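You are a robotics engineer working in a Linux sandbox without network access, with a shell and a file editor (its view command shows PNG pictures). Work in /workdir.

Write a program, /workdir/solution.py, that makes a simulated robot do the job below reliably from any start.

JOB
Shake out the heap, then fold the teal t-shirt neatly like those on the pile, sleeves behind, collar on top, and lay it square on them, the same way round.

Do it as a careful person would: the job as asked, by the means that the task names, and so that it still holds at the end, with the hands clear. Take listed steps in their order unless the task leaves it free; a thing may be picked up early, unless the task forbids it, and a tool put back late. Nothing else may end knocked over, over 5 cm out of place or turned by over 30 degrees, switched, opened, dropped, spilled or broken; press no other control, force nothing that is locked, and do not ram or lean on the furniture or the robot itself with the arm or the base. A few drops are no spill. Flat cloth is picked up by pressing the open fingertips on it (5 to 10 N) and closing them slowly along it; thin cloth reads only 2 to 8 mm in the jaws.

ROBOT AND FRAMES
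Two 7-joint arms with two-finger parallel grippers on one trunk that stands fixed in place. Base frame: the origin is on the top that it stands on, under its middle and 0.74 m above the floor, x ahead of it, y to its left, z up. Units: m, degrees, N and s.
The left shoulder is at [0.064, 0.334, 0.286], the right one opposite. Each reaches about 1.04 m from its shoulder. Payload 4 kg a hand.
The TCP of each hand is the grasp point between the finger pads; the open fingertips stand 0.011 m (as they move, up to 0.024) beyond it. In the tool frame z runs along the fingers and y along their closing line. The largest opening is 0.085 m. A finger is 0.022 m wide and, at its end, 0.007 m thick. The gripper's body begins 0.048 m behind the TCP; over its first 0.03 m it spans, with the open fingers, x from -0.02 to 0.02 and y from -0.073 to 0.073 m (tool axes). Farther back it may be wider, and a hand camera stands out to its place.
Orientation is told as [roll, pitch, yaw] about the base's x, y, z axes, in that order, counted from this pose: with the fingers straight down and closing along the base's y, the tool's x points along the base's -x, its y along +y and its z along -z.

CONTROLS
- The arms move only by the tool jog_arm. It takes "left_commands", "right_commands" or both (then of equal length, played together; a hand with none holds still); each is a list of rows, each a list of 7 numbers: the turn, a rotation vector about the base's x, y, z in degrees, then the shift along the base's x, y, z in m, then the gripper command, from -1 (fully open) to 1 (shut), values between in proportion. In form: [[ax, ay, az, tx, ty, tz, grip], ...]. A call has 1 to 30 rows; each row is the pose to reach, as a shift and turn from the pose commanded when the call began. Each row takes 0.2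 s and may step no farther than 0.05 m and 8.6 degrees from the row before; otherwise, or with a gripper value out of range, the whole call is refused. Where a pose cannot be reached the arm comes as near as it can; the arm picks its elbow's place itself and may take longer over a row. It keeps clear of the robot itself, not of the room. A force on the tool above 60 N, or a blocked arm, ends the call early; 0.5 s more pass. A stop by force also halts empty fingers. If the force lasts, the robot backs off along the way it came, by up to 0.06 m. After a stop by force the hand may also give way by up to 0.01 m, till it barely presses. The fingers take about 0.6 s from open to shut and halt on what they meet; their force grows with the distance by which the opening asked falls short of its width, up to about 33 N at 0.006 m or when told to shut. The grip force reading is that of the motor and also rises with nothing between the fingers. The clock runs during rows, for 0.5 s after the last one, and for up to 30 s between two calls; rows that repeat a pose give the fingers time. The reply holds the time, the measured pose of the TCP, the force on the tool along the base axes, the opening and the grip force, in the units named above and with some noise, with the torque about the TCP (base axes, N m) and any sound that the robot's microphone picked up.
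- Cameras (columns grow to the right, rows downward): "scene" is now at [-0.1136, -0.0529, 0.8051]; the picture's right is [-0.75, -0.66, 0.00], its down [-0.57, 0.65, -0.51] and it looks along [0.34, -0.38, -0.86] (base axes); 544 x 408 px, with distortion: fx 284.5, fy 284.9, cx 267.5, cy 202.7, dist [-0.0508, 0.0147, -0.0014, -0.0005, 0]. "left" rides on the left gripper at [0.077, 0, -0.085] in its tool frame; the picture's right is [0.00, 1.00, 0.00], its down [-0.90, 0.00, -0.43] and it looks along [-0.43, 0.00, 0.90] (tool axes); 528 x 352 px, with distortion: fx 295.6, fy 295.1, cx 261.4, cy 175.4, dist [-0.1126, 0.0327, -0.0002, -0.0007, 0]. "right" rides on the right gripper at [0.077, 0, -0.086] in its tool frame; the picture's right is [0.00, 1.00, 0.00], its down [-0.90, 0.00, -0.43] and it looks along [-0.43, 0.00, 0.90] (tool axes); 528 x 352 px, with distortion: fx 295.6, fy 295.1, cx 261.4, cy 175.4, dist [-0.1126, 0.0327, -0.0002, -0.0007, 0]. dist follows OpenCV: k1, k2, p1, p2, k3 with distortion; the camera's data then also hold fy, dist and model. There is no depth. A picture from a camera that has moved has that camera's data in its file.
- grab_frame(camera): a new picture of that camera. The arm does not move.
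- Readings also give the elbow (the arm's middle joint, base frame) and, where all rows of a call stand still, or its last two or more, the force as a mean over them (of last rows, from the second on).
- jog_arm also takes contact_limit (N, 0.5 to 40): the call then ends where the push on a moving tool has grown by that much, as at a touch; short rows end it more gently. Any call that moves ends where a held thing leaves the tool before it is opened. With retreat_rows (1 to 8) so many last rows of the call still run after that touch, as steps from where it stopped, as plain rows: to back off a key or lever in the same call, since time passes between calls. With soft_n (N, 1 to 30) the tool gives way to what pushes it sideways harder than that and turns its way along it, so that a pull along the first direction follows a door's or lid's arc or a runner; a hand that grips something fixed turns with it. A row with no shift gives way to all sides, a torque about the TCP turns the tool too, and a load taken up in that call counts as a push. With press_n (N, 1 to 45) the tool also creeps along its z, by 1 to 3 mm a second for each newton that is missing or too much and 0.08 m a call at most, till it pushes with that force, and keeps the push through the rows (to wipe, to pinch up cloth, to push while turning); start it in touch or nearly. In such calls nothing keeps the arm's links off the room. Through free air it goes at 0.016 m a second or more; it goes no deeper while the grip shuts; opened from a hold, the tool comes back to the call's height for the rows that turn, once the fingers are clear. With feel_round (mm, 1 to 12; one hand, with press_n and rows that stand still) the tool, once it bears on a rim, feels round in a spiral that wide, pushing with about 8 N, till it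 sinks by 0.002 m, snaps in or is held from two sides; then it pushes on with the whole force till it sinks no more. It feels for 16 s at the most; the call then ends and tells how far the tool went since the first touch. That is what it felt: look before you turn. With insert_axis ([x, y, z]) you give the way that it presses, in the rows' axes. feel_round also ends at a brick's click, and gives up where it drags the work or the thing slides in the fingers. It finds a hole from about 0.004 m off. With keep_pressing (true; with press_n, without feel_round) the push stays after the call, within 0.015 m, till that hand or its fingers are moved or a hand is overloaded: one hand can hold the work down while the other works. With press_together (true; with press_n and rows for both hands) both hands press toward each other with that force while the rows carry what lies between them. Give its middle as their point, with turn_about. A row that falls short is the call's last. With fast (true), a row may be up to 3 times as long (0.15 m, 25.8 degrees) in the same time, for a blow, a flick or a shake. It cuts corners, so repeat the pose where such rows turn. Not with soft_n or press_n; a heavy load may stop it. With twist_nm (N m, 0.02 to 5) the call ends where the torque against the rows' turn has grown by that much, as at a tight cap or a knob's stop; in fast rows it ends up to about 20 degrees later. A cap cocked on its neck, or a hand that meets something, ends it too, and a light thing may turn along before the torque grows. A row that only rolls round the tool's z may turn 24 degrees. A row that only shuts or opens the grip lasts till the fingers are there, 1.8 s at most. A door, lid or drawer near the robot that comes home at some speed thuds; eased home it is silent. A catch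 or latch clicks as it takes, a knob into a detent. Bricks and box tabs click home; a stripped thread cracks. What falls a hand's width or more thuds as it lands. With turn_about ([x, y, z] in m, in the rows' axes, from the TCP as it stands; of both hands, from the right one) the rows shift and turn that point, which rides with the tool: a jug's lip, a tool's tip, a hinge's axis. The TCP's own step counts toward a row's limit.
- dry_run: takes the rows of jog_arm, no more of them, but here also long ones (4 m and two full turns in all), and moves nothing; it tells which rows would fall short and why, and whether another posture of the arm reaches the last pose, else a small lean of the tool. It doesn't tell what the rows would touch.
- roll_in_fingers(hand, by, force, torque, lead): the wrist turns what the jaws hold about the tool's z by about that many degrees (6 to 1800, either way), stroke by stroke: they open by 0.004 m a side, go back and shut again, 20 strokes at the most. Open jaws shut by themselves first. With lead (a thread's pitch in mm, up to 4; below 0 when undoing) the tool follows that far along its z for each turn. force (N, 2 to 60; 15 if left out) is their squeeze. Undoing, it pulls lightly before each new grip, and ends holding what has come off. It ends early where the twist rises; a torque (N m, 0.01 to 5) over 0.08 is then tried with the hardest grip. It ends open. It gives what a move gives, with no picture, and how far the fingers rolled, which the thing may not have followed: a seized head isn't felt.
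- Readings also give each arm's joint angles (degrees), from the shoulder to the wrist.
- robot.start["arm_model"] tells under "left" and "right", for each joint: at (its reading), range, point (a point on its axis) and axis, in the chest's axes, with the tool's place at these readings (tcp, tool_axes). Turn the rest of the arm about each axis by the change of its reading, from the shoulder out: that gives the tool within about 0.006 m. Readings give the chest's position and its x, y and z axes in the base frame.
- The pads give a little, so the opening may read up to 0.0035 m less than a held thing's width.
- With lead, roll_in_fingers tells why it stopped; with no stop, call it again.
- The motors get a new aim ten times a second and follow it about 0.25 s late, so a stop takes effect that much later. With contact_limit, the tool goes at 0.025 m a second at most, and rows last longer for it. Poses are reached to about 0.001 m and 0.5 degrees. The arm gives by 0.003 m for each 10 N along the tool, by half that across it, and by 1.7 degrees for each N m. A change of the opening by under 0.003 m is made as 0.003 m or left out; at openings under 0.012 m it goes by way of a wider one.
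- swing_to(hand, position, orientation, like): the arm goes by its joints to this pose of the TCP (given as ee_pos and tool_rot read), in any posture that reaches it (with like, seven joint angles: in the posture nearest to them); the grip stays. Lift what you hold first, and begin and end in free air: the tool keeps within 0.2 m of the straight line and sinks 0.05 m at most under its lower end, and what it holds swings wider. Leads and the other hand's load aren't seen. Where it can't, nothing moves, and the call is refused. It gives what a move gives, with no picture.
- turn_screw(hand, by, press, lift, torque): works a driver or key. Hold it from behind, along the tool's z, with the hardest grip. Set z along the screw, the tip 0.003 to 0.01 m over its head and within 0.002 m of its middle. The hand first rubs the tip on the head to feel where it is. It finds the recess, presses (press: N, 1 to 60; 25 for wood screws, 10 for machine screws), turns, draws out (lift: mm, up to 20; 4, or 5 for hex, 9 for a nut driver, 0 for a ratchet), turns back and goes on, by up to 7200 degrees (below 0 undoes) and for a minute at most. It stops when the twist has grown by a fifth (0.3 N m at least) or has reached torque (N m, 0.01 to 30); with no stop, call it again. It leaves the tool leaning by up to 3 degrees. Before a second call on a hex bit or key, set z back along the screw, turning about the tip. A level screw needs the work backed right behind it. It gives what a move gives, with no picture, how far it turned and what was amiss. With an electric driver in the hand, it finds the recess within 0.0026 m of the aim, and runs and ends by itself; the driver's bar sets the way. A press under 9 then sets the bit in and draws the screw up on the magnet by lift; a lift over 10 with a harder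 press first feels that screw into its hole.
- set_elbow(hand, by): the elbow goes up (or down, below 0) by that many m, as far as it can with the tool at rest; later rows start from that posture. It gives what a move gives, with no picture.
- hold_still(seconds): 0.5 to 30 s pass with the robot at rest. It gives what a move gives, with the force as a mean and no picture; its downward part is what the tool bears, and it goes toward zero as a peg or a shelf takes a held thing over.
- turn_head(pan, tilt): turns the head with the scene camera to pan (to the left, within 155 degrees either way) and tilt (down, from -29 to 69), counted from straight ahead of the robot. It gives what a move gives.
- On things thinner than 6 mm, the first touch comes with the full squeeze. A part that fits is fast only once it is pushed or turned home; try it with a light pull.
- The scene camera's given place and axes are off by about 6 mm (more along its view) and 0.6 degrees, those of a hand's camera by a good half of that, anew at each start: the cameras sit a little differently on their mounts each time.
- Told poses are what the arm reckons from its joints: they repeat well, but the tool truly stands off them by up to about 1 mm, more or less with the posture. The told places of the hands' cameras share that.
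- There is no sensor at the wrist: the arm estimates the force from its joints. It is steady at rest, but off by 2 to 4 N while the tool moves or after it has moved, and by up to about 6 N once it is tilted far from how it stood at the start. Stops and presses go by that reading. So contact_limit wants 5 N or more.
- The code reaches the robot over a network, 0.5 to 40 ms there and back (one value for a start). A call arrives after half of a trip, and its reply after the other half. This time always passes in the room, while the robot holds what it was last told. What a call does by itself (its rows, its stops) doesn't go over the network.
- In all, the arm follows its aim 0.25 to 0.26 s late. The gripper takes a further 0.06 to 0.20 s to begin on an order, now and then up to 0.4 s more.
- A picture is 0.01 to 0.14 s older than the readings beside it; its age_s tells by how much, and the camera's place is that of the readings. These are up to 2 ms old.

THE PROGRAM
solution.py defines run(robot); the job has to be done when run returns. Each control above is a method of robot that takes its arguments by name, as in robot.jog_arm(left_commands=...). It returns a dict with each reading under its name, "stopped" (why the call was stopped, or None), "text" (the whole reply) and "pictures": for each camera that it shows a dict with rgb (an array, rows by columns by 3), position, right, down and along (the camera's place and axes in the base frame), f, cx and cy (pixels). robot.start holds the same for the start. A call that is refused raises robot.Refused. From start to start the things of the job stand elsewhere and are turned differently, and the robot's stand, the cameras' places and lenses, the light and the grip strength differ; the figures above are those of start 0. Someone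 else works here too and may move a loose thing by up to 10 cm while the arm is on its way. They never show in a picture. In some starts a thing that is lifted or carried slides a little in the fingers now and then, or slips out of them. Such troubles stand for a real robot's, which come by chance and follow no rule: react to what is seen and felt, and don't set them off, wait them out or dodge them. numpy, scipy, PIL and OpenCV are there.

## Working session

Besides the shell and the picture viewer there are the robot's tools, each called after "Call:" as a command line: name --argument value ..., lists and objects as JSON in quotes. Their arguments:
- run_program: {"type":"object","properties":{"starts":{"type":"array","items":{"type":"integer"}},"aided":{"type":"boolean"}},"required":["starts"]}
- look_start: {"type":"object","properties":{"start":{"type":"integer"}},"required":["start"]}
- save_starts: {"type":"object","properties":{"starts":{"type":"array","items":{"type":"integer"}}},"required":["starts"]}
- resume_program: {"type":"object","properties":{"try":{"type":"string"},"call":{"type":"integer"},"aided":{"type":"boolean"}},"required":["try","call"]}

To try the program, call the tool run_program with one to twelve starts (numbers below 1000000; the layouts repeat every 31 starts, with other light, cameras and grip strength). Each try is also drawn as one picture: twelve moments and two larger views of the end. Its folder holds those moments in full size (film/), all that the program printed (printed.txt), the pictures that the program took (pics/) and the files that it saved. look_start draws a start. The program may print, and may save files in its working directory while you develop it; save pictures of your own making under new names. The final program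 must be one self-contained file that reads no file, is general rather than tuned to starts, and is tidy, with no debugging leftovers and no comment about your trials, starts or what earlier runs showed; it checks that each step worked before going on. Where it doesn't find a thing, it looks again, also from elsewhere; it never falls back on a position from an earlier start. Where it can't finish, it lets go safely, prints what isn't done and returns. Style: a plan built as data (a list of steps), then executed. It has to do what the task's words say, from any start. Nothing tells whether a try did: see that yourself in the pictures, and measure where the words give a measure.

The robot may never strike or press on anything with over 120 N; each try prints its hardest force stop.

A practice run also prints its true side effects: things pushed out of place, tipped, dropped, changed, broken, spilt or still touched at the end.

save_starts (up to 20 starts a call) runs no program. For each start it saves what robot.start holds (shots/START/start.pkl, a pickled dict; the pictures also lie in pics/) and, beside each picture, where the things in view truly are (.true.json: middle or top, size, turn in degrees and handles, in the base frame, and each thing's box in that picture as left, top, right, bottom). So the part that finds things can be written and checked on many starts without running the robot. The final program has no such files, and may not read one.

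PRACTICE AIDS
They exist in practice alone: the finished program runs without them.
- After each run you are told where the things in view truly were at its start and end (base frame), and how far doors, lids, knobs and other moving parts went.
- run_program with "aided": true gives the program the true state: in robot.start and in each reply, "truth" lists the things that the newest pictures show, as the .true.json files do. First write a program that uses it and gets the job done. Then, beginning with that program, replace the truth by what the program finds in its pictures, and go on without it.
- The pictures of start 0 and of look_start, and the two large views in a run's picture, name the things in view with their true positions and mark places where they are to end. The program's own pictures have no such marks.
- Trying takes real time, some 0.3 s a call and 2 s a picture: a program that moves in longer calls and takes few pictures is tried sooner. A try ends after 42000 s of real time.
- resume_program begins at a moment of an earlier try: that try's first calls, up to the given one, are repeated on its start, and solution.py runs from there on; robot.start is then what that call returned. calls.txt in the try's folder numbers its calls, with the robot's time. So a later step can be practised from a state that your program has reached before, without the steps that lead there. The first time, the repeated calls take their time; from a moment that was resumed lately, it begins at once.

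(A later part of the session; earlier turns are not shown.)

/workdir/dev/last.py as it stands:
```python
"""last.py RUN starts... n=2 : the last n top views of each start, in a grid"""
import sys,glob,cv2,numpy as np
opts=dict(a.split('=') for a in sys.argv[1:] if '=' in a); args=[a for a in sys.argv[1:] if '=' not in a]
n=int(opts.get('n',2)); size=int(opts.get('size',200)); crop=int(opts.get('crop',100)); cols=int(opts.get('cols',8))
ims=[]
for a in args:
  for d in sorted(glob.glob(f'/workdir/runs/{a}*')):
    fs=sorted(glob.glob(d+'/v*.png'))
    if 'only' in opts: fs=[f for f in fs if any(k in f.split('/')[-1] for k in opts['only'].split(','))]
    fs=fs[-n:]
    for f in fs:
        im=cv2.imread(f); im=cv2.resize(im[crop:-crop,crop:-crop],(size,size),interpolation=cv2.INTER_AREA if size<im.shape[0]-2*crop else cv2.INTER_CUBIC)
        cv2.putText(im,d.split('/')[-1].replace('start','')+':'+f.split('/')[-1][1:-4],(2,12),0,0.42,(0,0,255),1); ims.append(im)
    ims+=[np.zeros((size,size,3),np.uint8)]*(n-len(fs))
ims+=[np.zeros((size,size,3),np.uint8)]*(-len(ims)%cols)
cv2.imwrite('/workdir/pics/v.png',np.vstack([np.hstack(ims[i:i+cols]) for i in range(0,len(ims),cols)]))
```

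```bash
cd /workdir; grep -E "RESULT|TROUBLE" runs/035_*/log.txt | cut -c1-260; wc -l src/*.py | tail -30
```

```text
runs/035_start589/log.txt: 318.7  1508 TROUBLE the right hand caught no cloth -> None l w0.0034 g25 z0.030 F[-4.4, -0.5, 8.0] r w0.0000 g18 z0.028 F[-1.2, 2.3, 7.1]
runs/035_start589/log.txt: 415.9  2193    RESULT (0.015, 0.034, -0.004, -2.0, 0.134)
runs/035_start591/log.txt: 395.7  2362    RESULT (0.014, 0.012, -0.004, -1.0, 0.122)
runs/035_start592/log.txt: 381.6  2022    RESULT (0.012, -0.008, 0.006, -3.0, 0.123)
runs/035_start595/log.txt: 354.8  2037    RESULT (0.007, 0.004, 0.002, -1.0, 0.098)
runs/035_start600/log.txt: 396.3  2284    RESULT (0.026, 0.005, -0.017, -9.0, 0.15)
runs/035_start600/log.txt: 409.1  2293 TROUBLE its collar isn't in the middle -> top l w0.0300 g0 z0.270 F[0.9, -1.0, 1.0] r w0.0852 g0 z0.247 F[-0.4, 1.2, 0.1]
runs/035_start600/log.txt: 463.4  2631    RESULT (0.012, -0.0, -0.012, -5.0, 0.136)
runs/035_start603/log.txt: 363.6  1821 TROUBLE it hasn't come out the size of those on the pile -> unfold l w0.0851 g0 z0.395 F[0.5, 1.0, 0.8] r w0.0218 g0 z0.270 F[0.0, 2.8, -3.3]
runs/035_start603/log.txt: 392.1  1914 TROUBLE the right hand caught no cloth -> None l w0.0011 g37 z0.027 F[-0.1, 1.1, 6.3] r w0.0000 g27 z0.017 F[2.8, 1.3, -1.3]
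runs/035_start603/log.txt: 411.0  2065 TROUBLE the right hand caught no cloth -> None l w0.0044 g37 z0.030 F[-1.4, -0.6, 6.6] r w0.0000 g30 z0.023 F[0.4, 1.8, 0.7]
runs/035_start603/log.txt: 552.4  3024 TROUBLE the shirt lies face up -> spread l w0.0851 g0 z0.270 F[-0.2, -1.0, 0.6] r w0.0847 g0 z0.458 F[1.3, 0.1, -0.4]
runs/035_start603/log.txt: 730.3  3546 TROUBLE it hasn't come out the size of those on the pile -> unfold l w0.0851 g0 z0.396 F[0.0, 0.6, -0.1] r w0.0851 g0 z0.396 F[1.2, 2.4, -2.2]
runs/035_start603/log.txt: 891.5  4353 TROUBLE it wasn't held by its hem -> shake l w0.0851 g0 z0.270 F[0.4, 0.1, -0.5] r w0.0851 g0 z0.448 F[1.1, 1.4, -3.4]
runs/035_start603/log.txt:1009.2  4877 TROUBLE the shirt lies face up -> spread l w0.0851 g0 z0.270 F[0.7, 1.6, -0.7] r w0.0851 g0 z0.451 F[1.8, 0.0, -3.6]
runs/035_start604/log.txt: 377.8  2153    RESULT (0.014, 0.014, 0.014, 4.0, 0.097)
runs/035_start605/log.txt: 155.1   791 TROUBLE the shirt slipped out as it was shaken -> shake l w0.0037 g11 z0.355 F[-0.2, -1.0, 0.4] r w0.0000 g22 z0.355 F[-1.6, -0.8, 1.3]
runs/035_start605/log.txt: 294.3  2116 TROUBLE the shirt doesn't lie flat -> shake l w0.0853 g0 z0.270 F[-0.1, -1.9, 0.3] r w0.0853 g0 z0.455 F[-0.7, 0.7, -0.7]
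runs/035_start605/log.txt: 400.0  2858 TROUBLE the shirt doesn't lie flat -> shake l w0.0853 g0 z0.453 F[0.1, -0.4, 1.8] r w0.0303 g0 z0.175 F[1.2, 1.6, 1.7]
runs/035_start605/log.txt: 474.1  3246 TROUBLE the left hand caught no cloth -> None l w0.0000 g22 z0.043 F[0.0, -1.0, 0.9] r w0.0037 g27 z0.026 F[1.0, 1.3, 6.9]
runs/035_start605/log.txt: 511.9  3480 TROUBLE the left hand caught no cloth -> None l w0.0000 g22 z0.028 F[0.8, 0.1, 6.2] r w0.0041 g9 z0.028 F[0.3, 0.1, 1.6]
runs/035_start605/log.txt: 541.3  3592 TROUBLE the left hand caught no cloth -> None l w0.0000 g21 z0.046 F[0.0, -1.5, 0.1] r w0.0041 g27 z0.028 F[1.5, 1.4, 7.3]
runs/035_start605/log.txt: 568.7  3718 TROUBLE the left hand caught no cloth -> None l w0.0000 g22 z0.040 F[0.8, 0.2, 2.0] r w0.0048 g18 z0.032 F[0.5, 0.8, 7.4]
runs/035_start605/log.txt: 603.6  3844 TROUBLE the left hand caught no cloth -> None l w0.0000 g21 z0.066 F[-2.6, -1.9, 7.0] r w0.0031 g16 z0.028 F[-0.4, -0.5, 7.6]
runs/035_start605/log.txt: 675.5  4219 TROUBLE the right hand caught no cloth -> None l w0.0037 g27 z0.027 F[0.1, 1.0, 7.7] r w0.0000 g22 z0.052 F[0.1, 0.0, 0.1]
runs/035_start605/log.txt: 717.1  4334 TROUBLE the right hand caught no cloth -> None l w0.0054 g19 z0.027 F[-0.5, 0.3, 6.6] r w0.0000 g22 z0.047 F[2.7, -0.4, -0.8]
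runs/035_start605/log.txt: 758.0  4440 TROUBLE the right hand caught no cloth -> None l w0.0054 g17 z0.029 F[0.6, 1.5, 7.5] r w0.0000 g21 z0.053 F[2.1, -1.1, -0.2]
runs/035_start605/log.txt: 801.7  4549 TROUBLE the right hand caught no cloth -> None l w0.0061 g17 z0.028 F[-2.0, 1.6, 7.9] r w0.0000 g22 z0.056 F[1.1, -1.8, 2.9]
runs/035_start605/log.txt: 839.7  4655 TROUBLE the left hand caught no cloth -> None l w0.0000 g22 z0.052 F[-0.4, 1.3, 1.1] r w0.0051 g27 z0.028 F[-0.7, 0.5, 7.2]
runs/035_start605/log.txt: 910.8  4988 TROUBLE the hem lies where the hands cannot get at it -> shake l w0.0853 g0 z0.456 F[1.5, 0.3, 0.2] r w0.0303 g0 z0.269 F[2.2, 0.7, -0.3]
runs/035_start605/log.txt:1002.6  5326 TROUBLE the right hand caught no cloth -> None l w0.0024 g25 z0.026 F[-0.2, 0.9, 6.3] r w0.0000 g22 z0.057 F[-1.3, 1.1, 2.0]
runs/035_start606/log.txt: 368.1  2110    RESULT (0.011, -0.002, -0.008, -3.0, 0.126)
runs/035_start607/log.txt: 358.7  2056    RESULT (0.01, 0.004, -0.01, -7.0, 0.138)
runs/035_start614/log.txt: 379.3  2343    RESULT (0.016, -0.006, 0.005, -2.0, 0.126)
runs/035_start615/log.txt: 374.6  2391    RESULT (0.01, 0.01, 0.01, 2.0, 0.115)
   271 src/d_vision.py
   411 src/e_routes.py
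   534 src/f_steps.py
    79 src/g_plan.py
    14 src/t_lib.py
   125 src/t_mock.py
    15 src/t_plan.py
    21 src/t_state.py
     0 src/v0.py
    38 src/v1.py
     8 src/v10.py
    26 src/v11.py
     4 src/v12.py
     1 src/v13.py
     1 src/v14.py
     1 src/v15.py
     3 src/v16.py
     1 src/v17.py
     4 src/v18.py
    27 src/v19.py
     9 src/v2.py
    16 src/v3.py
     8 src/v4.py
    13 src/v5.py
    17 src/v6.py
    10 src/v7.py
    12 src/v8.py
    19 src/v9.py
   147 src/z_dev.py
  2435 total
```

```bash
cd /workdir/dev; python3 last.py 035 n=1 only=check size=340 crop=115 cols=4; ls pics | head
```

```text
ls: cannot access 'pics': No such file or directory
```

```bash
cd /workdir
mkdir -p old/ctx19; cp src/*.py old/ctx19/; cat src/a_head.py src/b_arm.py src/c_robot.py
```

```text
"""Shake out a t-shirt, fold it like those on the pile and lay it on them.

Lengths are in metres and angles in degrees, in the robot's base frame.
"""
import itertools
from contextlib import suppress
from dataclasses import dataclass, field, replace
from functools import cached_property
from math import ceil

import cv2
import numpy as np
from scipy import ndimage
from scipy.spatial.transform import Rotation

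HANDS = ('left', 'right')
UP = np.array([0.0, 0.0, 1.0])


class Trouble(Exception):
    """A step didn't work; `then` names the step to go on with."""

    def __init__(self, why, then=None):
        super().__init__(why)
        self.then = then


class Missed(Trouble):
    """A pinch caught nothing; the cloth still lies much as it did."""


# ---------------------------------------------------------------- geometry

def norm(v):
    return np.linalg.norm(v, axis=-1)


def unit(v):
    return v / np.maximum(norm(v), 1e-9)[..., None]


def heading(angle):
    return np.stack([np.cos(np.radians(angle)), np.sin(np.radians(angle))], -1)


def bearing(v):
    return np.degrees(np.arctan2(v[..., 1], v[..., 0]))


def wrap(angle):
    return (angle + 180) % 360 - 180


def lifted(xy, z):
    """Points of the table plane, given a height."""
    xy = np.asarray(xy, float)
    return np.concatenate([xy, np.broadcast_to(z, xy.shape[:-1])[..., None]], -1)


def ring(middle, radius):
    return middle + radius * heading(np.arange(0, 360, 30))


@dataclass
class Frame:
    """Axes on the table: s runs along the angle, t to the left of it."""
    origin: np.ndarray
    angle: float

    def at(self, s, t=0.0):
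        s, t = np.asarray(s)[..., None], np.asarray(t)[..., None]
        return self.origin + s * heading(self.angle) + t * heading(self.angle + 90)

    def of(self, xy):
        d = xy - self.origin
        return (d * heading(self.angle)).sum(-1), (d * heading(self.angle + 90)).sum(-1)


@dataclass
class Box(Frame):
    """A rectangle about its origin, with the height of its top."""
    length: float
    width: float
    top: float = 0.0

    def outside(self, xy):
        """How far points lie outside the edges; below 0 inside."""
        s, t = self.of(xy)
        return np.maximum(np.abs(s) - self.length / 2, np.abs(t) - self.width / 2)

    def within(self, xy, margin):
        """The nearest point that lies so far inside the edges."""
        most = np.array([self.length, self.width]) / 2 - margin
        return self.at(*np.clip(self.of(xy), -most, most))


# ---------------------------------------------------------------- arm model
# A pose is [x, y, z, yaw, lean x, lean y]: the TCP of the upright hand, the side that its
# camera is on (the fingers close across it) and the angle by which it leans on its fingertips.

SHOULDER = {'left': np.array([0.06, 0.33, 0.286]), 'right': np.array([0.06, -0.33, 0.286])}
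UPPER_ARM, FOREARM, HAND_LENGTH = 0.421, 0.314, 0.3095
FINGERTIPS = 0.018                          # where they hold cloth, beyond the TCP
HAND_CAMERA = np.array([0.077, 0.0, -0.085])
HAND_CAMERA_AXES = np.array([[0, 1, 0], [-0.9, 0, -0.43], [-0.43, 0, 0.9]]).T
HAND_BALLS = np.array([                     # x, y, z in the tool frame, and radius
    [0, 0.018, 0, 0.014], [0, -0.018, 0, 0.014], [0, 0.036, -0.058, 0.026],
    [0, -0.036, -0.058, 0.026], [0.083, 0, -0.097, 0.032], [0, 0, -0.11, 0.045],
    [0, 0, -0.175, 0.047], [0, 0, -0.24, 0.047], [0, 0, -0.31, 0.052]])
ALONG_FOREARM, ALONG_UPPER_ARM = np.arange(1, 5)[:, None] / 4, np.arange(1, 6)[:, None] / 5
ARM_RADII = np.r_[HAND_BALLS[:, 3], np.full(9, 0.053)]
WARY_RADII = np.r_[HAND_BALLS[:, 3], np.full(9, 0.068)]     # the elbows may drift
POSTS = np.array([[0, 0, 0.057], [0.06, 0.33, 0.048], [0.06, -0.33, 0.048]])    # x, y, radius
BODY_BALLS = np.array(
    [[0, 0, z, 0.058] for z in (0.02, 0.07, 0.12)]
    + [[-0.27 * (z - 0.14), 0, z, 0.04] for z in np.arange(0.19, 0.85, 0.08)]
    + [[x, y, z, 0.061] for x, y, _ in POSTS[1:] for z in (0.03, 0.09, 0.15, 0.21)])
BALKED = {hand: [] for hand in HANDS}       # the balls of each arm at poses that it didn't reach

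LEANS = {
    'fixed': np.zeros((1, 2)),
    'pinch': np.arange(-30, 31, 6)[:, None] * np.array([1.0, 0.0]),     # both tips stay level
    'free': np.vstack([np.zeros((1, 2))] + [
        size * heading(np.arange(count) * 360 / count)
        for size, count in ((11, 8), (22, 8), (35, 12), (50, 12))])}
TOO_HARD = 20.0


@dataclass
class Key:
    """A waypoint of one hand; `freedom` and `slack` tell how its lean and yaw may vary."""
    point: np.ndarray
    yaw: float
    gap: float = 0.0
    lean: np.ndarray = field(default_factory=lambda: np.zeros(2))
    freedom: str = 'free'
    slack: float = 0.0
    step: float = 0.045
    slide: np.ndarray = field(default_factory=lambda: np.zeros(2))     # while the fingers shut
    stiff: float = 0.0      # how far beyond the fingertips the held cloth follows their lean
    sense: float = 1.0      # -1 once that cloth is turned over, which mirrors a pinch that is askew


def tool_axes(pose):
    """The tool's axes, as the columns of a matrix."""
    c, s = np.moveaxis(heading(pose[..., 3]), -1, 0)
    o = np.zeros_like(c)
    upright = np.stack([c, s, o, s, -c, o, o, o, o - 1], -1).reshape(c.shape + (3, 3))
    tilt = np.radians(np.stack([-pose[..., 5], pose[..., 4], o], -1)).reshape(-1, 3)
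    return Rotation.from_rotvec(tilt).as_matrix().reshape(upright.shape) @ upright


def tcp_shift(axes):
    """How far the TCP moves as the hand leans over."""
    return -FINGERTIPS * (axes[..., 2] + UP)


def tcp_of(pose):
    return pose[..., :3] + tcp_shift(tool_axes(pose))


def ramp(value, easy, limit):
    """A cost that starts at `easy`, is 1 at `limit` and rises steeply beyond it."""
    v = np.maximum((value - easy) / (limit - easy), 0)
    return np.minimum(v, 1) ** 2 + 3 * TOO_HARD * np.maximum(v - 1, 0)


def gap_between(balls, radii, others, other_radii):
    """The least distance between two sets of balls."""
    square = ((balls ** 2).sum(-1)[..., None] + (others ** 2).sum(-1)[..., None, :]
              - 2 * balls @ np.swapaxes(others, -1, -2))
    return (np.sqrt(np.maximum(square, 0)) - radii[:, None] - other_radii).min((-1, -2))


class Arm:
    """One arm, elbow up, at an array of poses."""

    def __init__(self, hand, pose):
        axes, shoulder = tool_axes(pose), SHOULDER[hand]
        tcp = pose[..., :3] + tcp_shift(axes)
        wrist = tcp - HAND_LENGTH * axes[..., 2]
        self.span = norm(wrist - shoulder)
        self.radius = norm((wrist - shoulder)[..., :2])
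        out = unit(wrist - shoulder)
        d = np.clip(self.span, 0.12, UPPER_ARM + FOREARM - 1e-3)[..., None]
        foot = (UPPER_ARM ** 2 - FOREARM ** 2 + d * d) / (2 * d)
        rise = np.sqrt(np.maximum(UPPER_ARM ** 2 - foot ** 2, 0))
        self.elbow = shoulder + foot * out + rise * unit(UP - out * out[..., 2:])
        along = (unit(wrist - self.elbow) * axes[..., 2]).sum(-1)
        self.bend = np.degrees(np.arccos(np.clip(along, -1, 1)))
        side = np.cross(UP, out)
        self.twist = np.degrees(np.arctan2((side * axes[..., 0]).sum(-1),
                                           -(side * axes[..., 1]).sum(-1)))
        self.hand, self.shoulder, self.wrist, self.fingers = hand, shoulder, wrist, axes[..., 2]
        self.lean = norm(pose[..., 4:6])
        wrist, elbow = wrist[..., None, :], self.elbow[..., None, :]
        self.balls = np.concatenate([
            tcp[..., None, :] + HAND_BALLS[:, :3] @ np.swapaxes(axes, -1, -2),
            wrist + ALONG_FOREARM * (elbow - wrist),
            elbow + ALONG_UPPER_ARM * (shoulder - elbow)], -2)

    def joints(self):
        """The joint angles, from the shoulder to the wrist, but for a lean to the side."""
        mirror, way = np.sign(self.shoulder[1]), bearing(self.wrist - self.shoulder)
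        links = np.array([self.elbow - self.shoulder, self.wrist - self.elbow, self.fingers])
        tilts = np.degrees(np.arctan2(links[:, :2] @ heading(way), links[:, 2]))
        shoulder, elbow, wrist = wrap(np.diff(tilts, prepend=0))
        return [-mirror * way, shoulder, 0, elbow, 0, wrist, -mirror * self.twist]

    def strain(self, pile=None):
        """The cost of nearing a joint's end, the robot's body, the table or the pile."""
        body = gap_between(self.balls[..., :-4, :], ARM_RADII[:-4],
                           BODY_BALLS[:, :3], BODY_BALLS[:, 3])
        own = norm(self.balls[..., :7, :] - self.shoulder) - ARM_RADII[:7] - 0.07
        low, radii = self.balls[..., 2:6, :], ARM_RADII[2:6]
        ground = low[..., 2] - radii
        if pile is not None:
            ground = np.minimum(ground, np.maximum(ground - pile.top,
                                                   pile.outside(low[..., :2]) - radii))
        return (ramp(self.span, 0.30, 0.262) + ramp(self.span, 0.66, 0.715)
                + ramp(self.bend, 100, 113) + ramp(self.radius, 0.25, 0.15)
                + ramp(np.abs(self.twist) + 0.4 * np.minimum(self.lean, 35), 122, 165)
                + ramp(body, 0.04, 0.012) + ramp(own.min(-1), 0.08, 0.03)
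                + ramp(ground.min(-1), 0.025, 0.006)
                + TOO_HARD * sum(norm(self.balls - balls).max(-1) < 0.05 for balls in BALKED[self.hand]))

    def crowding(self, balls):
        """The cost of nearing the other arm."""
        return ramp(gap_between(self.balls, WARY_RADII, balls, WARY_RADII), 0.055, 0.018)


class Choices:
    """The poses that one hand may take at each of its keys."""

    def __init__(self, hand, keys, turn, skew, pile):
        count = len(LEANS['free'])
        self.poses = np.zeros((len(keys), count, 6))
        extras = np.zeros((len(keys), count))
        moves = unit(np.diff([key.point[:2] for key in keys[:1] + keys], axis=0))
        for poses, extra, key, move in zip(self.poses, extras, keys, moves):
            leans = np.resize(LEANS[key.freedom], (count, 2))
            yaw = key.yaw + skew * key.slack
            poses[:, :4] = *key.point, yaw + turn
            poses[:, 4:] = Frame(key.lean, yaw).at(*leans.T)
            poses[:, :2] += key.stiff * np.sin(np.radians(poses[:, 4:] - key.lean))
            extra[:] = ((norm(leans) / (20 if key.freedom == 'pinch' else 50)) ** 2
                        + (skew * key.slack / 50) ** 2)
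            if key.gap and key.freedom == 'free':       # fingers that point ahead would hook the cloth
                extra += 2 * ramp(-poses[:, 4:] @ move, 5, 28)
        self.arm = Arm(hand, self.poses)
        self.cost = self.arm.strain(pile) + extras + ramp(norm(self.poses[..., 4:]), 55, 72)
        before, after = self.poses[:-1, :, None], self.poses[1:, None, :]
        free = np.array([key.freedom != 'pinch' for key in keys[1:]])[:, None, None]
        room = 15 + 170 * free * norm(after[..., :3] - before[..., :3])
        wanted = np.diff([key.lean for key in keys], axis=0)[:, None, None]
        jump = np.abs(self.arm.twist[1:, None, :] - self.arm.twist[:-1, :, None]) > 110
        sway = (norm(after[..., 4:] - before[..., 4:] - wanted) / room) ** 2
        self.change = sway + sway ** 2 / 2 + 5 * TOO_HARD * jump

    def best(self, other=None):
        """The cheapest chain of poses: its cost, the poses and the arm's balls."""
        cost = self.cost if other is None else self.cost + self.arm.crowding(other[:, None])
        total, back = cost[0], []
        for change, here in zip(self.change, cost[1:]):
            back.append((total[:, None] + change).argmin(0))
            total = (total[:, None] + change).min(0) + here
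        chain = [total.argmin()]
        for step in reversed(back):
            chain.insert(0, step[chain[0]])
        index = np.arange(len(chain)), chain
        return total.min(), self.poses[index], self.arm.balls[index]


@dataclass
class Route:
    """Keys of one or both hands, played together, and the poses chosen for them."""
    keys: dict
    poses: dict
    cost: float


def solve(keys, pile=None, turns=(0, 180)):
    """Choose each hand's camera side and leans so that the arms stay at ease and apart."""
    def cheapest_first(picks):
        return sorted(picks, key=lambda pick: sum(chain[0] for _, chain in pick))

    options = []
    for hand in keys:
        skews = (-1, -0.5, 0, 0.5, 1) if any(key.slack for key in keys[hand]) else (0,)
        sides = [[Choices(hand, keys[hand], turn, skew, pile) for skew in skews] for turn in turns]
        options.append([[(choice, choice.best()) for choice in side] for side in sides])
    best = Route(keys, {}, np.inf)
    for pick in cheapest_first(pick for sides in itertools.product(*options)
                               for pick in cheapest_first(itertools.product(*sides))[:7]):
        choices, alone = zip(*pick)
        least = sum(chain[0] for chain in alone)
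        for first in range(len(pick)):      # the hand that gives way first
            if least + 3 * first >= best.cost:
                break
            chains = list(alone)
            if len(pick) == 2:
                for i in (first, 1 - first, first, 1 - first):
                    chains[i] = choices[i].best(chains[1 - i][2])
            cost = sum(chain[0] for chain in chains)
            if len(pick) == 2 and cost < best.cost:     # they mustn't meet between two keys either
                one, other = (Arm(hand, (chain[1][1:] + chain[1][:-1]) / 2) for hand, chain in zip(keys, chains))
                cost += np.maximum(one.crowding(other.balls) - TOO_HARD / 2, 0).sum()
            if cost < best.cost:
                best = Route(keys, {hand: chain[1] for hand, chain in zip(keys, chains)}, cost)
    return best


def solve_either(tracks, pile=None):
    """Solve one or two tracks of keys, giving each to the hand that suits it best."""
    route = min((solve(dict(zip(hands, tracks)), pile)
                 for hands in itertools.permutations(HANDS, len(tracks))), key=lambda r: r.cost)
    if route.cost > 0.8 * TOO_HARD:         # then the fingers may close somewhat askew
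        route = solve({hand: [replace(key, slack=30 * key.sense) for key in track]
                       for hand, track in route.keys.items()}, pile)
    return route

# ---------------------------------------------------------------- moving the robot

FULL_GAP = 0.085
HOVER = 0.17                # the least height at which an arm swings
PRESS, TOUCH, BUMP, FIRM_GRIP = 7.0, 8.0, 16.0, 12.0
EMPTY_GAP, CLOTH_GAP = 0.0008, 0.02     # between these, shut fingers hold cloth
SHUT_TIPS = 0.021           # how far the shut fingers, pressed, reach beyond the TCP


def grip_command(gap):
    return float(np.clip(1 - 2 * gap / FULL_GAP, -1, 1))


def other_hand(hand):
    return HANDS[1 - HANDS.index(hand)]


def stride(a, b, step, turn):
    """How many rows it takes from one pose to the next."""
    return max(norm(b[:3] - a[:3]) / step, norm(b[3:6] - a[3:6]) / turn)


def shaded(eye, points, balls, radii):
    """Which points some balls hide from an eye."""
    rays, offsets = unit(points - eye[..., None, :]), balls - eye[..., None, :]
    along = rays @ np.swapaxes(offsets, -1, -2)
    miss = (offsets ** 2).sum(-1)[..., None, :] - along ** 2
    return ((along > 0.15) & (miss < radii ** 2)).any(-1)


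def view_poses(hand, points, heights=(0.38, 0.44, 0.5, 0.56)):
    """Poses from which a hand's camera looks down on some points, and their costs."""
    middle = (points.min(0) + points.max(0)) / 2
    home = unit(SHOULDER[hand][:2] - middle)
    yaw, height, shift = (v.ravel() for v in np.meshgrid(
        np.arange(0, 360, 20), heights, (-0.07, 0, 0.07, 0.15, 0.25)))
    eye = lifted(middle + shift[:, None] * home, height)
    lean = np.degrees(np.arctan2(shift, height))[:, None] * home - 18 * heading(yaw)
    poses = np.c_[eye, yaw, lean]
    axes = tool_axes(poses)
    poses[:, :3] -= axes @ HAND_CAMERA + tcp_shift(axes)
    local = (lifted(points, 0.0) - eye[:, None]) @ axes @ HAND_CAMERA_AXES
    x, y = np.moveaxis(local[..., :2] / np.maximum(local[..., 2:], 1e-3), -1, 0)
    arm = Arm(hand, poses)
    hidden = ((np.abs(x) > 0.86) | (np.abs(y) > 0.56) | behind_fingers(x, y)
              | shaded(eye, lifted(points, 0.0), arm.balls, ARM_RADII))
    return poses, arm.strain() + 25 * hidden.mean(-1) + 7 * height + (shift / 0.09) ** 2


class Rig:
    """The robot, moved by poses and routes."""

    def __init__(self, robot):
        self.robot, self.state = robot, dict(robot.start)
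        self.gap = {hand: self.state[hand + '_width'] for hand in HANDS}
        self.camera_error = {}      # by how much each is off to its right and down, in effect

    def call(self, name, **arguments):
        try:
            reply = getattr(self.robot, name)(**arguments)
        except self.robot.Refused as refusal:
            raise Trouble(f'the robot refused a move ({refusal})') from refusal
        self.state.update(reply)
        return reply

    def axes(self, hand):
        turn = Rotation.from_euler('xyz', self.state[hand + '_tool_rot'], degrees=True)
        return turn.as_matrix() * [-1, 1, -1]

    def pose(self, hand):
        axes = self.axes(hand)
        lean = np.degrees(np.arccos(np.clip(-axes[2, 2], -1, 1))) * unit(-axes[:2, 2])
        pose = np.r_[self.state[hand + '_ee_pos'] - tcp_shift(axes), 0, lean]
        x, y, _ = axes[:, 0] @ tool_axes(pose)
        pose[3] = -np.degrees(np.arctan2(y, x))
        return pose

    def holds(self, hand):
        return self.gap[hand] == 0 and EMPTY_GAP < self.state[hand + '_width'] < CLOTH_GAP

    def play(self, rows, **options):
        """Play rows of pose and gap for one or both hands; tells why it stopped, if it did."""
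        lead = 2                        # so many rows lead to the first one
        while count := len(next(iter(rows.values()))):
            size, commands = ceil(count / ceil(count / (31 - lead))), {}
            for hand, track in rows.items():
                turn = Rotation.from_matrix(tool_axes(track[:size]) @ self.axes(hand).T)
                moves = np.c_[turn.as_rotvec(degrees=True), tcp_of(track[:size]) - self.state[hand + '_ee_pos'],
                              [grip_command(gap) for gap in track[:size, 6]]]
                lead_in = np.linspace(np.r_[np.zeros(6), moves[0, 6]], moves[0], lead + 1)[1:-1]
                commands[hand + '_commands'] = lead_in.tolist() + moves.tolist()
                self.gap[hand] = track[size - 1, 6]
            if stopped := self.call('jog_arm', **commands, **options)['stopped']:
                return stopped
            misses = np.max([norm(track[:size, :3] - self.pose(hand)[:3]) for hand, track in rows.items()], 0)
            if misses[-1] > 0.02:       # a row that falls short ends its call
                size, lead = misses.argmin() + 1, 4
            rows = {hand: track[size:] for hand, track in rows.items()}
        return None

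    def arrive(self, rows, **options):
        stopped = self.play(rows, **options)
        if stopped:
            raise Trouble(f'a move was stopped ({stopped})')
        for hand, track in rows.items():
            if norm(track[-1, :3] - self.pose(hand)[:3]) > 0.02:
                BALKED[hand].append(Arm(hand, track[-1, :6]).balls)
                raise Trouble(f'the {hand} hand fell short')

    def rows(self, route, first=0, last=None):
        """Rows from where the hands are through some keys of a route."""
        rows = {hand: [] for hand in route.keys}
        now = {hand: self.pose(hand) for hand in route.keys}
        for hand, pose in now.items():
            yaw = route.poses[hand][first, 3]
            pose[3] = yaw + wrap(pose[3] - yaw)
        for i in range(len(next(iter(route.keys.values()))))[first:last]:
            count = 1 + int(max(stride(now[hand], route.poses[hand][i], keys[i].step,
                                       155 * keys[i].step) for hand, keys in route.keys.items()))
            for hand, keys in route.keys.items():
                way = np.linspace(now[hand], route.poses[hand][i], count + 1)[1:]
                rows[hand] += [np.r_[pose, keys[i].gap] for pose in way]
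                now[hand] = way[-1]
        return {hand: np.array(track) for hand, track in rows.items()}

    def follow(self, route, first=0, last=None, **options):
        self.arrive(self.rows(route, first, last), **options)

    def rests(self, hand):
        """Poses at which an idle hand may wait, the present one first."""
        centre = SHOULDER[hand][:2]
        return np.array([self.pose(hand)] + [[*(centre + 0.38 * heading(way)), 0.27, way, 0, 0]
                                             for way in np.sign(centre[1]) * np.array([0, 30, 60, 90])])

    def rest_beside(self, hand, balls, extra=0.0):
        """The nearest rest that keeps a hand clear of the other arm's balls, and its cost."""
        rests = self.rests(hand)
        room = gap_between(Arm(hand, rests[:, None]).balls, ARM_RADII, balls, ARM_RADII).min(-1)
        cost = ramp(room, 0.14, 0.06) + ramp(rests[:, 2], 0.12, 0.09) + extra + 0.1 * np.arange(len(rests))
        return rests[cost.argmin()], cost.min()

    def elbow_drift(self, hand):
        return norm(Arm(hand, self.pose(hand)).elbow - self.state[hand + '_elbow'])

    def raise_elbows(self):
        """Undo the sideways drift that the elbows pick up as the wrists turn."""
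        for hand in HANDS:
            if self.elbow_drift(hand) > 0.14:
                self.call('set_elbow', hand=hand, by=0.2)

    def swing(self, hand, pose):
        """Take an empty hand to a pose by its joints, elbow up; tells whether the way was free."""
        if np.allclose(pose[:3], self.pose(hand)[:3], atol=0.003) and self.elbow_drift(hand) < 0.1:
            if np.allclose(tool_axes(pose), self.axes(hand), atol=0.02):
                return True
        turn = Rotation.from_matrix(tool_axes(pose) * [-1, 1, -1])
        try:
            self.call('swing_to', hand=hand, position=tcp_of(pose).tolist(),
                      orientation=turn.as_euler('xyz', degrees=True).tolist(),
                      like=np.array(Arm(hand, pose).joints()).tolist())
        except Trouble:
            return False
        return norm(pose[:3] - self.pose(hand)[:3]) < 0.02

    def travel(self, goals):
        """Take the empty hands to their goals in turn, by way of their rests if they would meet."""
        def crowded(hand):
            idle = other_hand(hand)
            return Arm(hand, goals[hand]).crowding(Arm(idle, self.pose(idle)).balls)
        for aside in ((), HANDS[:1], HANDS[1:], HANDS):
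            for hand in aside:
                self.swing(hand, self.rests(hand)[2])
            first, second = sorted(HANDS, key=crowded)
            if self.swing(first, goals[first]):
                if self.swing(second, goals[second]):
                    return True
            elif self.swing(second, goals[second]) and self.swing(first, goals[first]):
                return True
        return False

    def approach(self, route):
        """Go to a route's first keys; a hand with no part in it waits out of the way."""
        if route.cost > 4 * TOO_HARD:
            raise Trouble('the cloth lies where the hands cannot get at it')
        goals = {hand: poses[0] for hand, poses in route.poses.items()}
        for hand in set(HANDS) - set(goals):
            busy = other_hand(hand)
            goals[hand] = self.rest_beside(hand, Arm(busy, route.poses[busy]).balls)[0]
        if not self.travel(goals):
            raise Trouble("the arms are in each other's way")

    def work_fingers(self, hands, gaps, rise=0.0, **options):
        rows = [[0, 0, 0, 0, 0, rise, grip_command(gap)] for gap in gaps]
        self.call('jog_arm', **{hand + '_commands': rows for hand in hands}, **options)
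        self.gap.update({hand: gaps[-1] for hand in hands})

    def pinch(self, route, firm=True):
        """Come down from a route's first keys, press the fingertips on the cloth and close."""
        above = {hand: poses + np.r_[0.04 * UP, 0, 0, 0] for hand, poses in route.poses.items()}
        try:
            self.follow(replace(route, poses=above), 1, 2)
            self.follow(route, 1, 2, contact_limit=BUMP)
        except Trouble as trouble:
            raise Missed(str(trouble)) from trouble
        commands = {}
        for hand, keys in route.keys.items():
            shut = [[0, 0, 0, *keys[1].slide.tolist(), 0, 1]] * (2 if keys[1].slide.any() else 1)
            commands[hand + '_commands'] = [[0] * 6 + [grip_command(keys[1].gap)]] * 3 + shut
            self.gap[hand] = 0.0
        self.call('jog_arm', **commands, press_n=PRESS)
        weak = [hand for hand in route.keys if firm and self.state[hand + '_gripper_force'] < FIRM_GRIP]
        if weak:
            self.work_fingers(weak, [0.0, 0.011, 0.0], rise=0.004)
        for hand in route.keys:
            if not self.holds(hand):
                raise Missed(f'the {hand} hand caught no cloth')

    def feel_height(self, xy):
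        """The height of what lies at a place, by a light touch of the shut fingers."""
        heights = (HOVER + 0.02, HOVER - 0.04, SHUT_TIPS + 0.005, HOVER + 0.02)
        route = min((solve_either([[Key(lifted(xy, z), yaw, freedom='pinch') for z in heights]])
                     for yaw in (0, 45, 90, 135)), key=lambda option: option.cost)
        hand, = route.keys
        self.approach(route)
        self.work_fingers([hand], [0.0])
        self.follow(route, 1, 2)
        height = np.inf
        for _ in range(4):              # a stop counts once it comes twice at the same height
            before, touched = height, self.play(self.rows(route, 2, 3), contact_limit=TOUCH)
            height = self.pose(hand)[2] - SHUT_TIPS
            if not touched or before - height < 0.006:
                break
        self.follow(route, 3)
        return min(before, height + 0.002) if touched else 0.0

    def picture(self, camera):
        """A picture at rest; a hand's fingers are first opened to its sides."""
        if camera in HANDS:
            self.work_fingers([camera], [FULL_GAP])
        data = self.call('grab_frame', camera=camera)['pictures'][camera]
        balls = np.vstack([Arm(hand, self.pose(hand)).balls for hand in HANDS] + [BODY_BALLS[:, :3]])
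        return Picture(data, balls, np.r_[ARM_RADII, ARM_RADII, BODY_BALLS[:, 3]], camera in HANDS,
                       self.camera_error.get(camera, (0.0, 0.0)))

    def calibrate(self, hand, xy):
        """Find a hand camera's error from two looks at a place, with the hand turned round."""
        poses, cost = view_poses(hand, ring(xy, 0.12), heights=(0.5,))
        eyes = tcp_of(poses) + tool_axes(poses) @ HAND_CAMERA
        pairs = (cost[:, None] + cost + 8 * heading(poses[:, None, 3] - poses[:, 3])[..., 0]
                 + 1e4 * norm(eyes[:, None] - eyes))
        idle, views = other_hand(hand), []
        for i in np.unravel_index(pairs.argmin(), pairs.shape):
            if not self.travel({hand: poses[i], idle: self.rests(idle)[3]}):
                return
            views.append(TopView(self.picture(hand), Frame(xy, 0.0), half=0.24, cell=0.001))
        shift, likeness = views[1].shift_from(views[0])
        if likeness > 0.4:
            turned = (views[1].picture.axes - views[0].picture.axes)[:, :2]
            self.camera_error[hand] = np.linalg.lstsq(turned, lifted(shift, 0.0), rcond=None)[0]

    def stand_over(self, points, shun=None):
        """Bring the hand camera with the best view of some points above them; tells whose."""
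        options = []
        for hand in HANDS:
            poses, cost = view_poses(hand, points)
            now = self.pose(hand)
            cost = cost + norm(poses[:, :3] - now[:3]) + 6 * (hand == shun)
            cost += np.abs(Arm(hand, poses).twist - Arm(hand, now).twist) / 300
            idle, unlike = other_hand(hand), np.abs(wrap(poses[:, 3] - poses[cost.argmin(), 3])) > 50
            for i in (cost.argmin(), np.where(unlike, cost, np.inf).argmin()):
                eye = tcp_of(poses[i]) + tool_axes(poses[i]) @ HAND_CAMERA
                hidden = shaded(eye, lifted(points, 0.0), Arm(idle, self.rests(idle)).balls, ARM_RADII + 0.03)
                rest, more = self.rest_beside(idle, Arm(hand, poses[i, None]).balls, 30 * hidden.mean(-1))
                options.append((cost[i] + more, hand, {hand: poses[i], idle: rest}))
        for _, hand, goals in sorted(options, key=lambda option: option[0]):
            if self.travel(goals):
                return hand
        raise Trouble("neither hand gets over the cloth to look at it")
```

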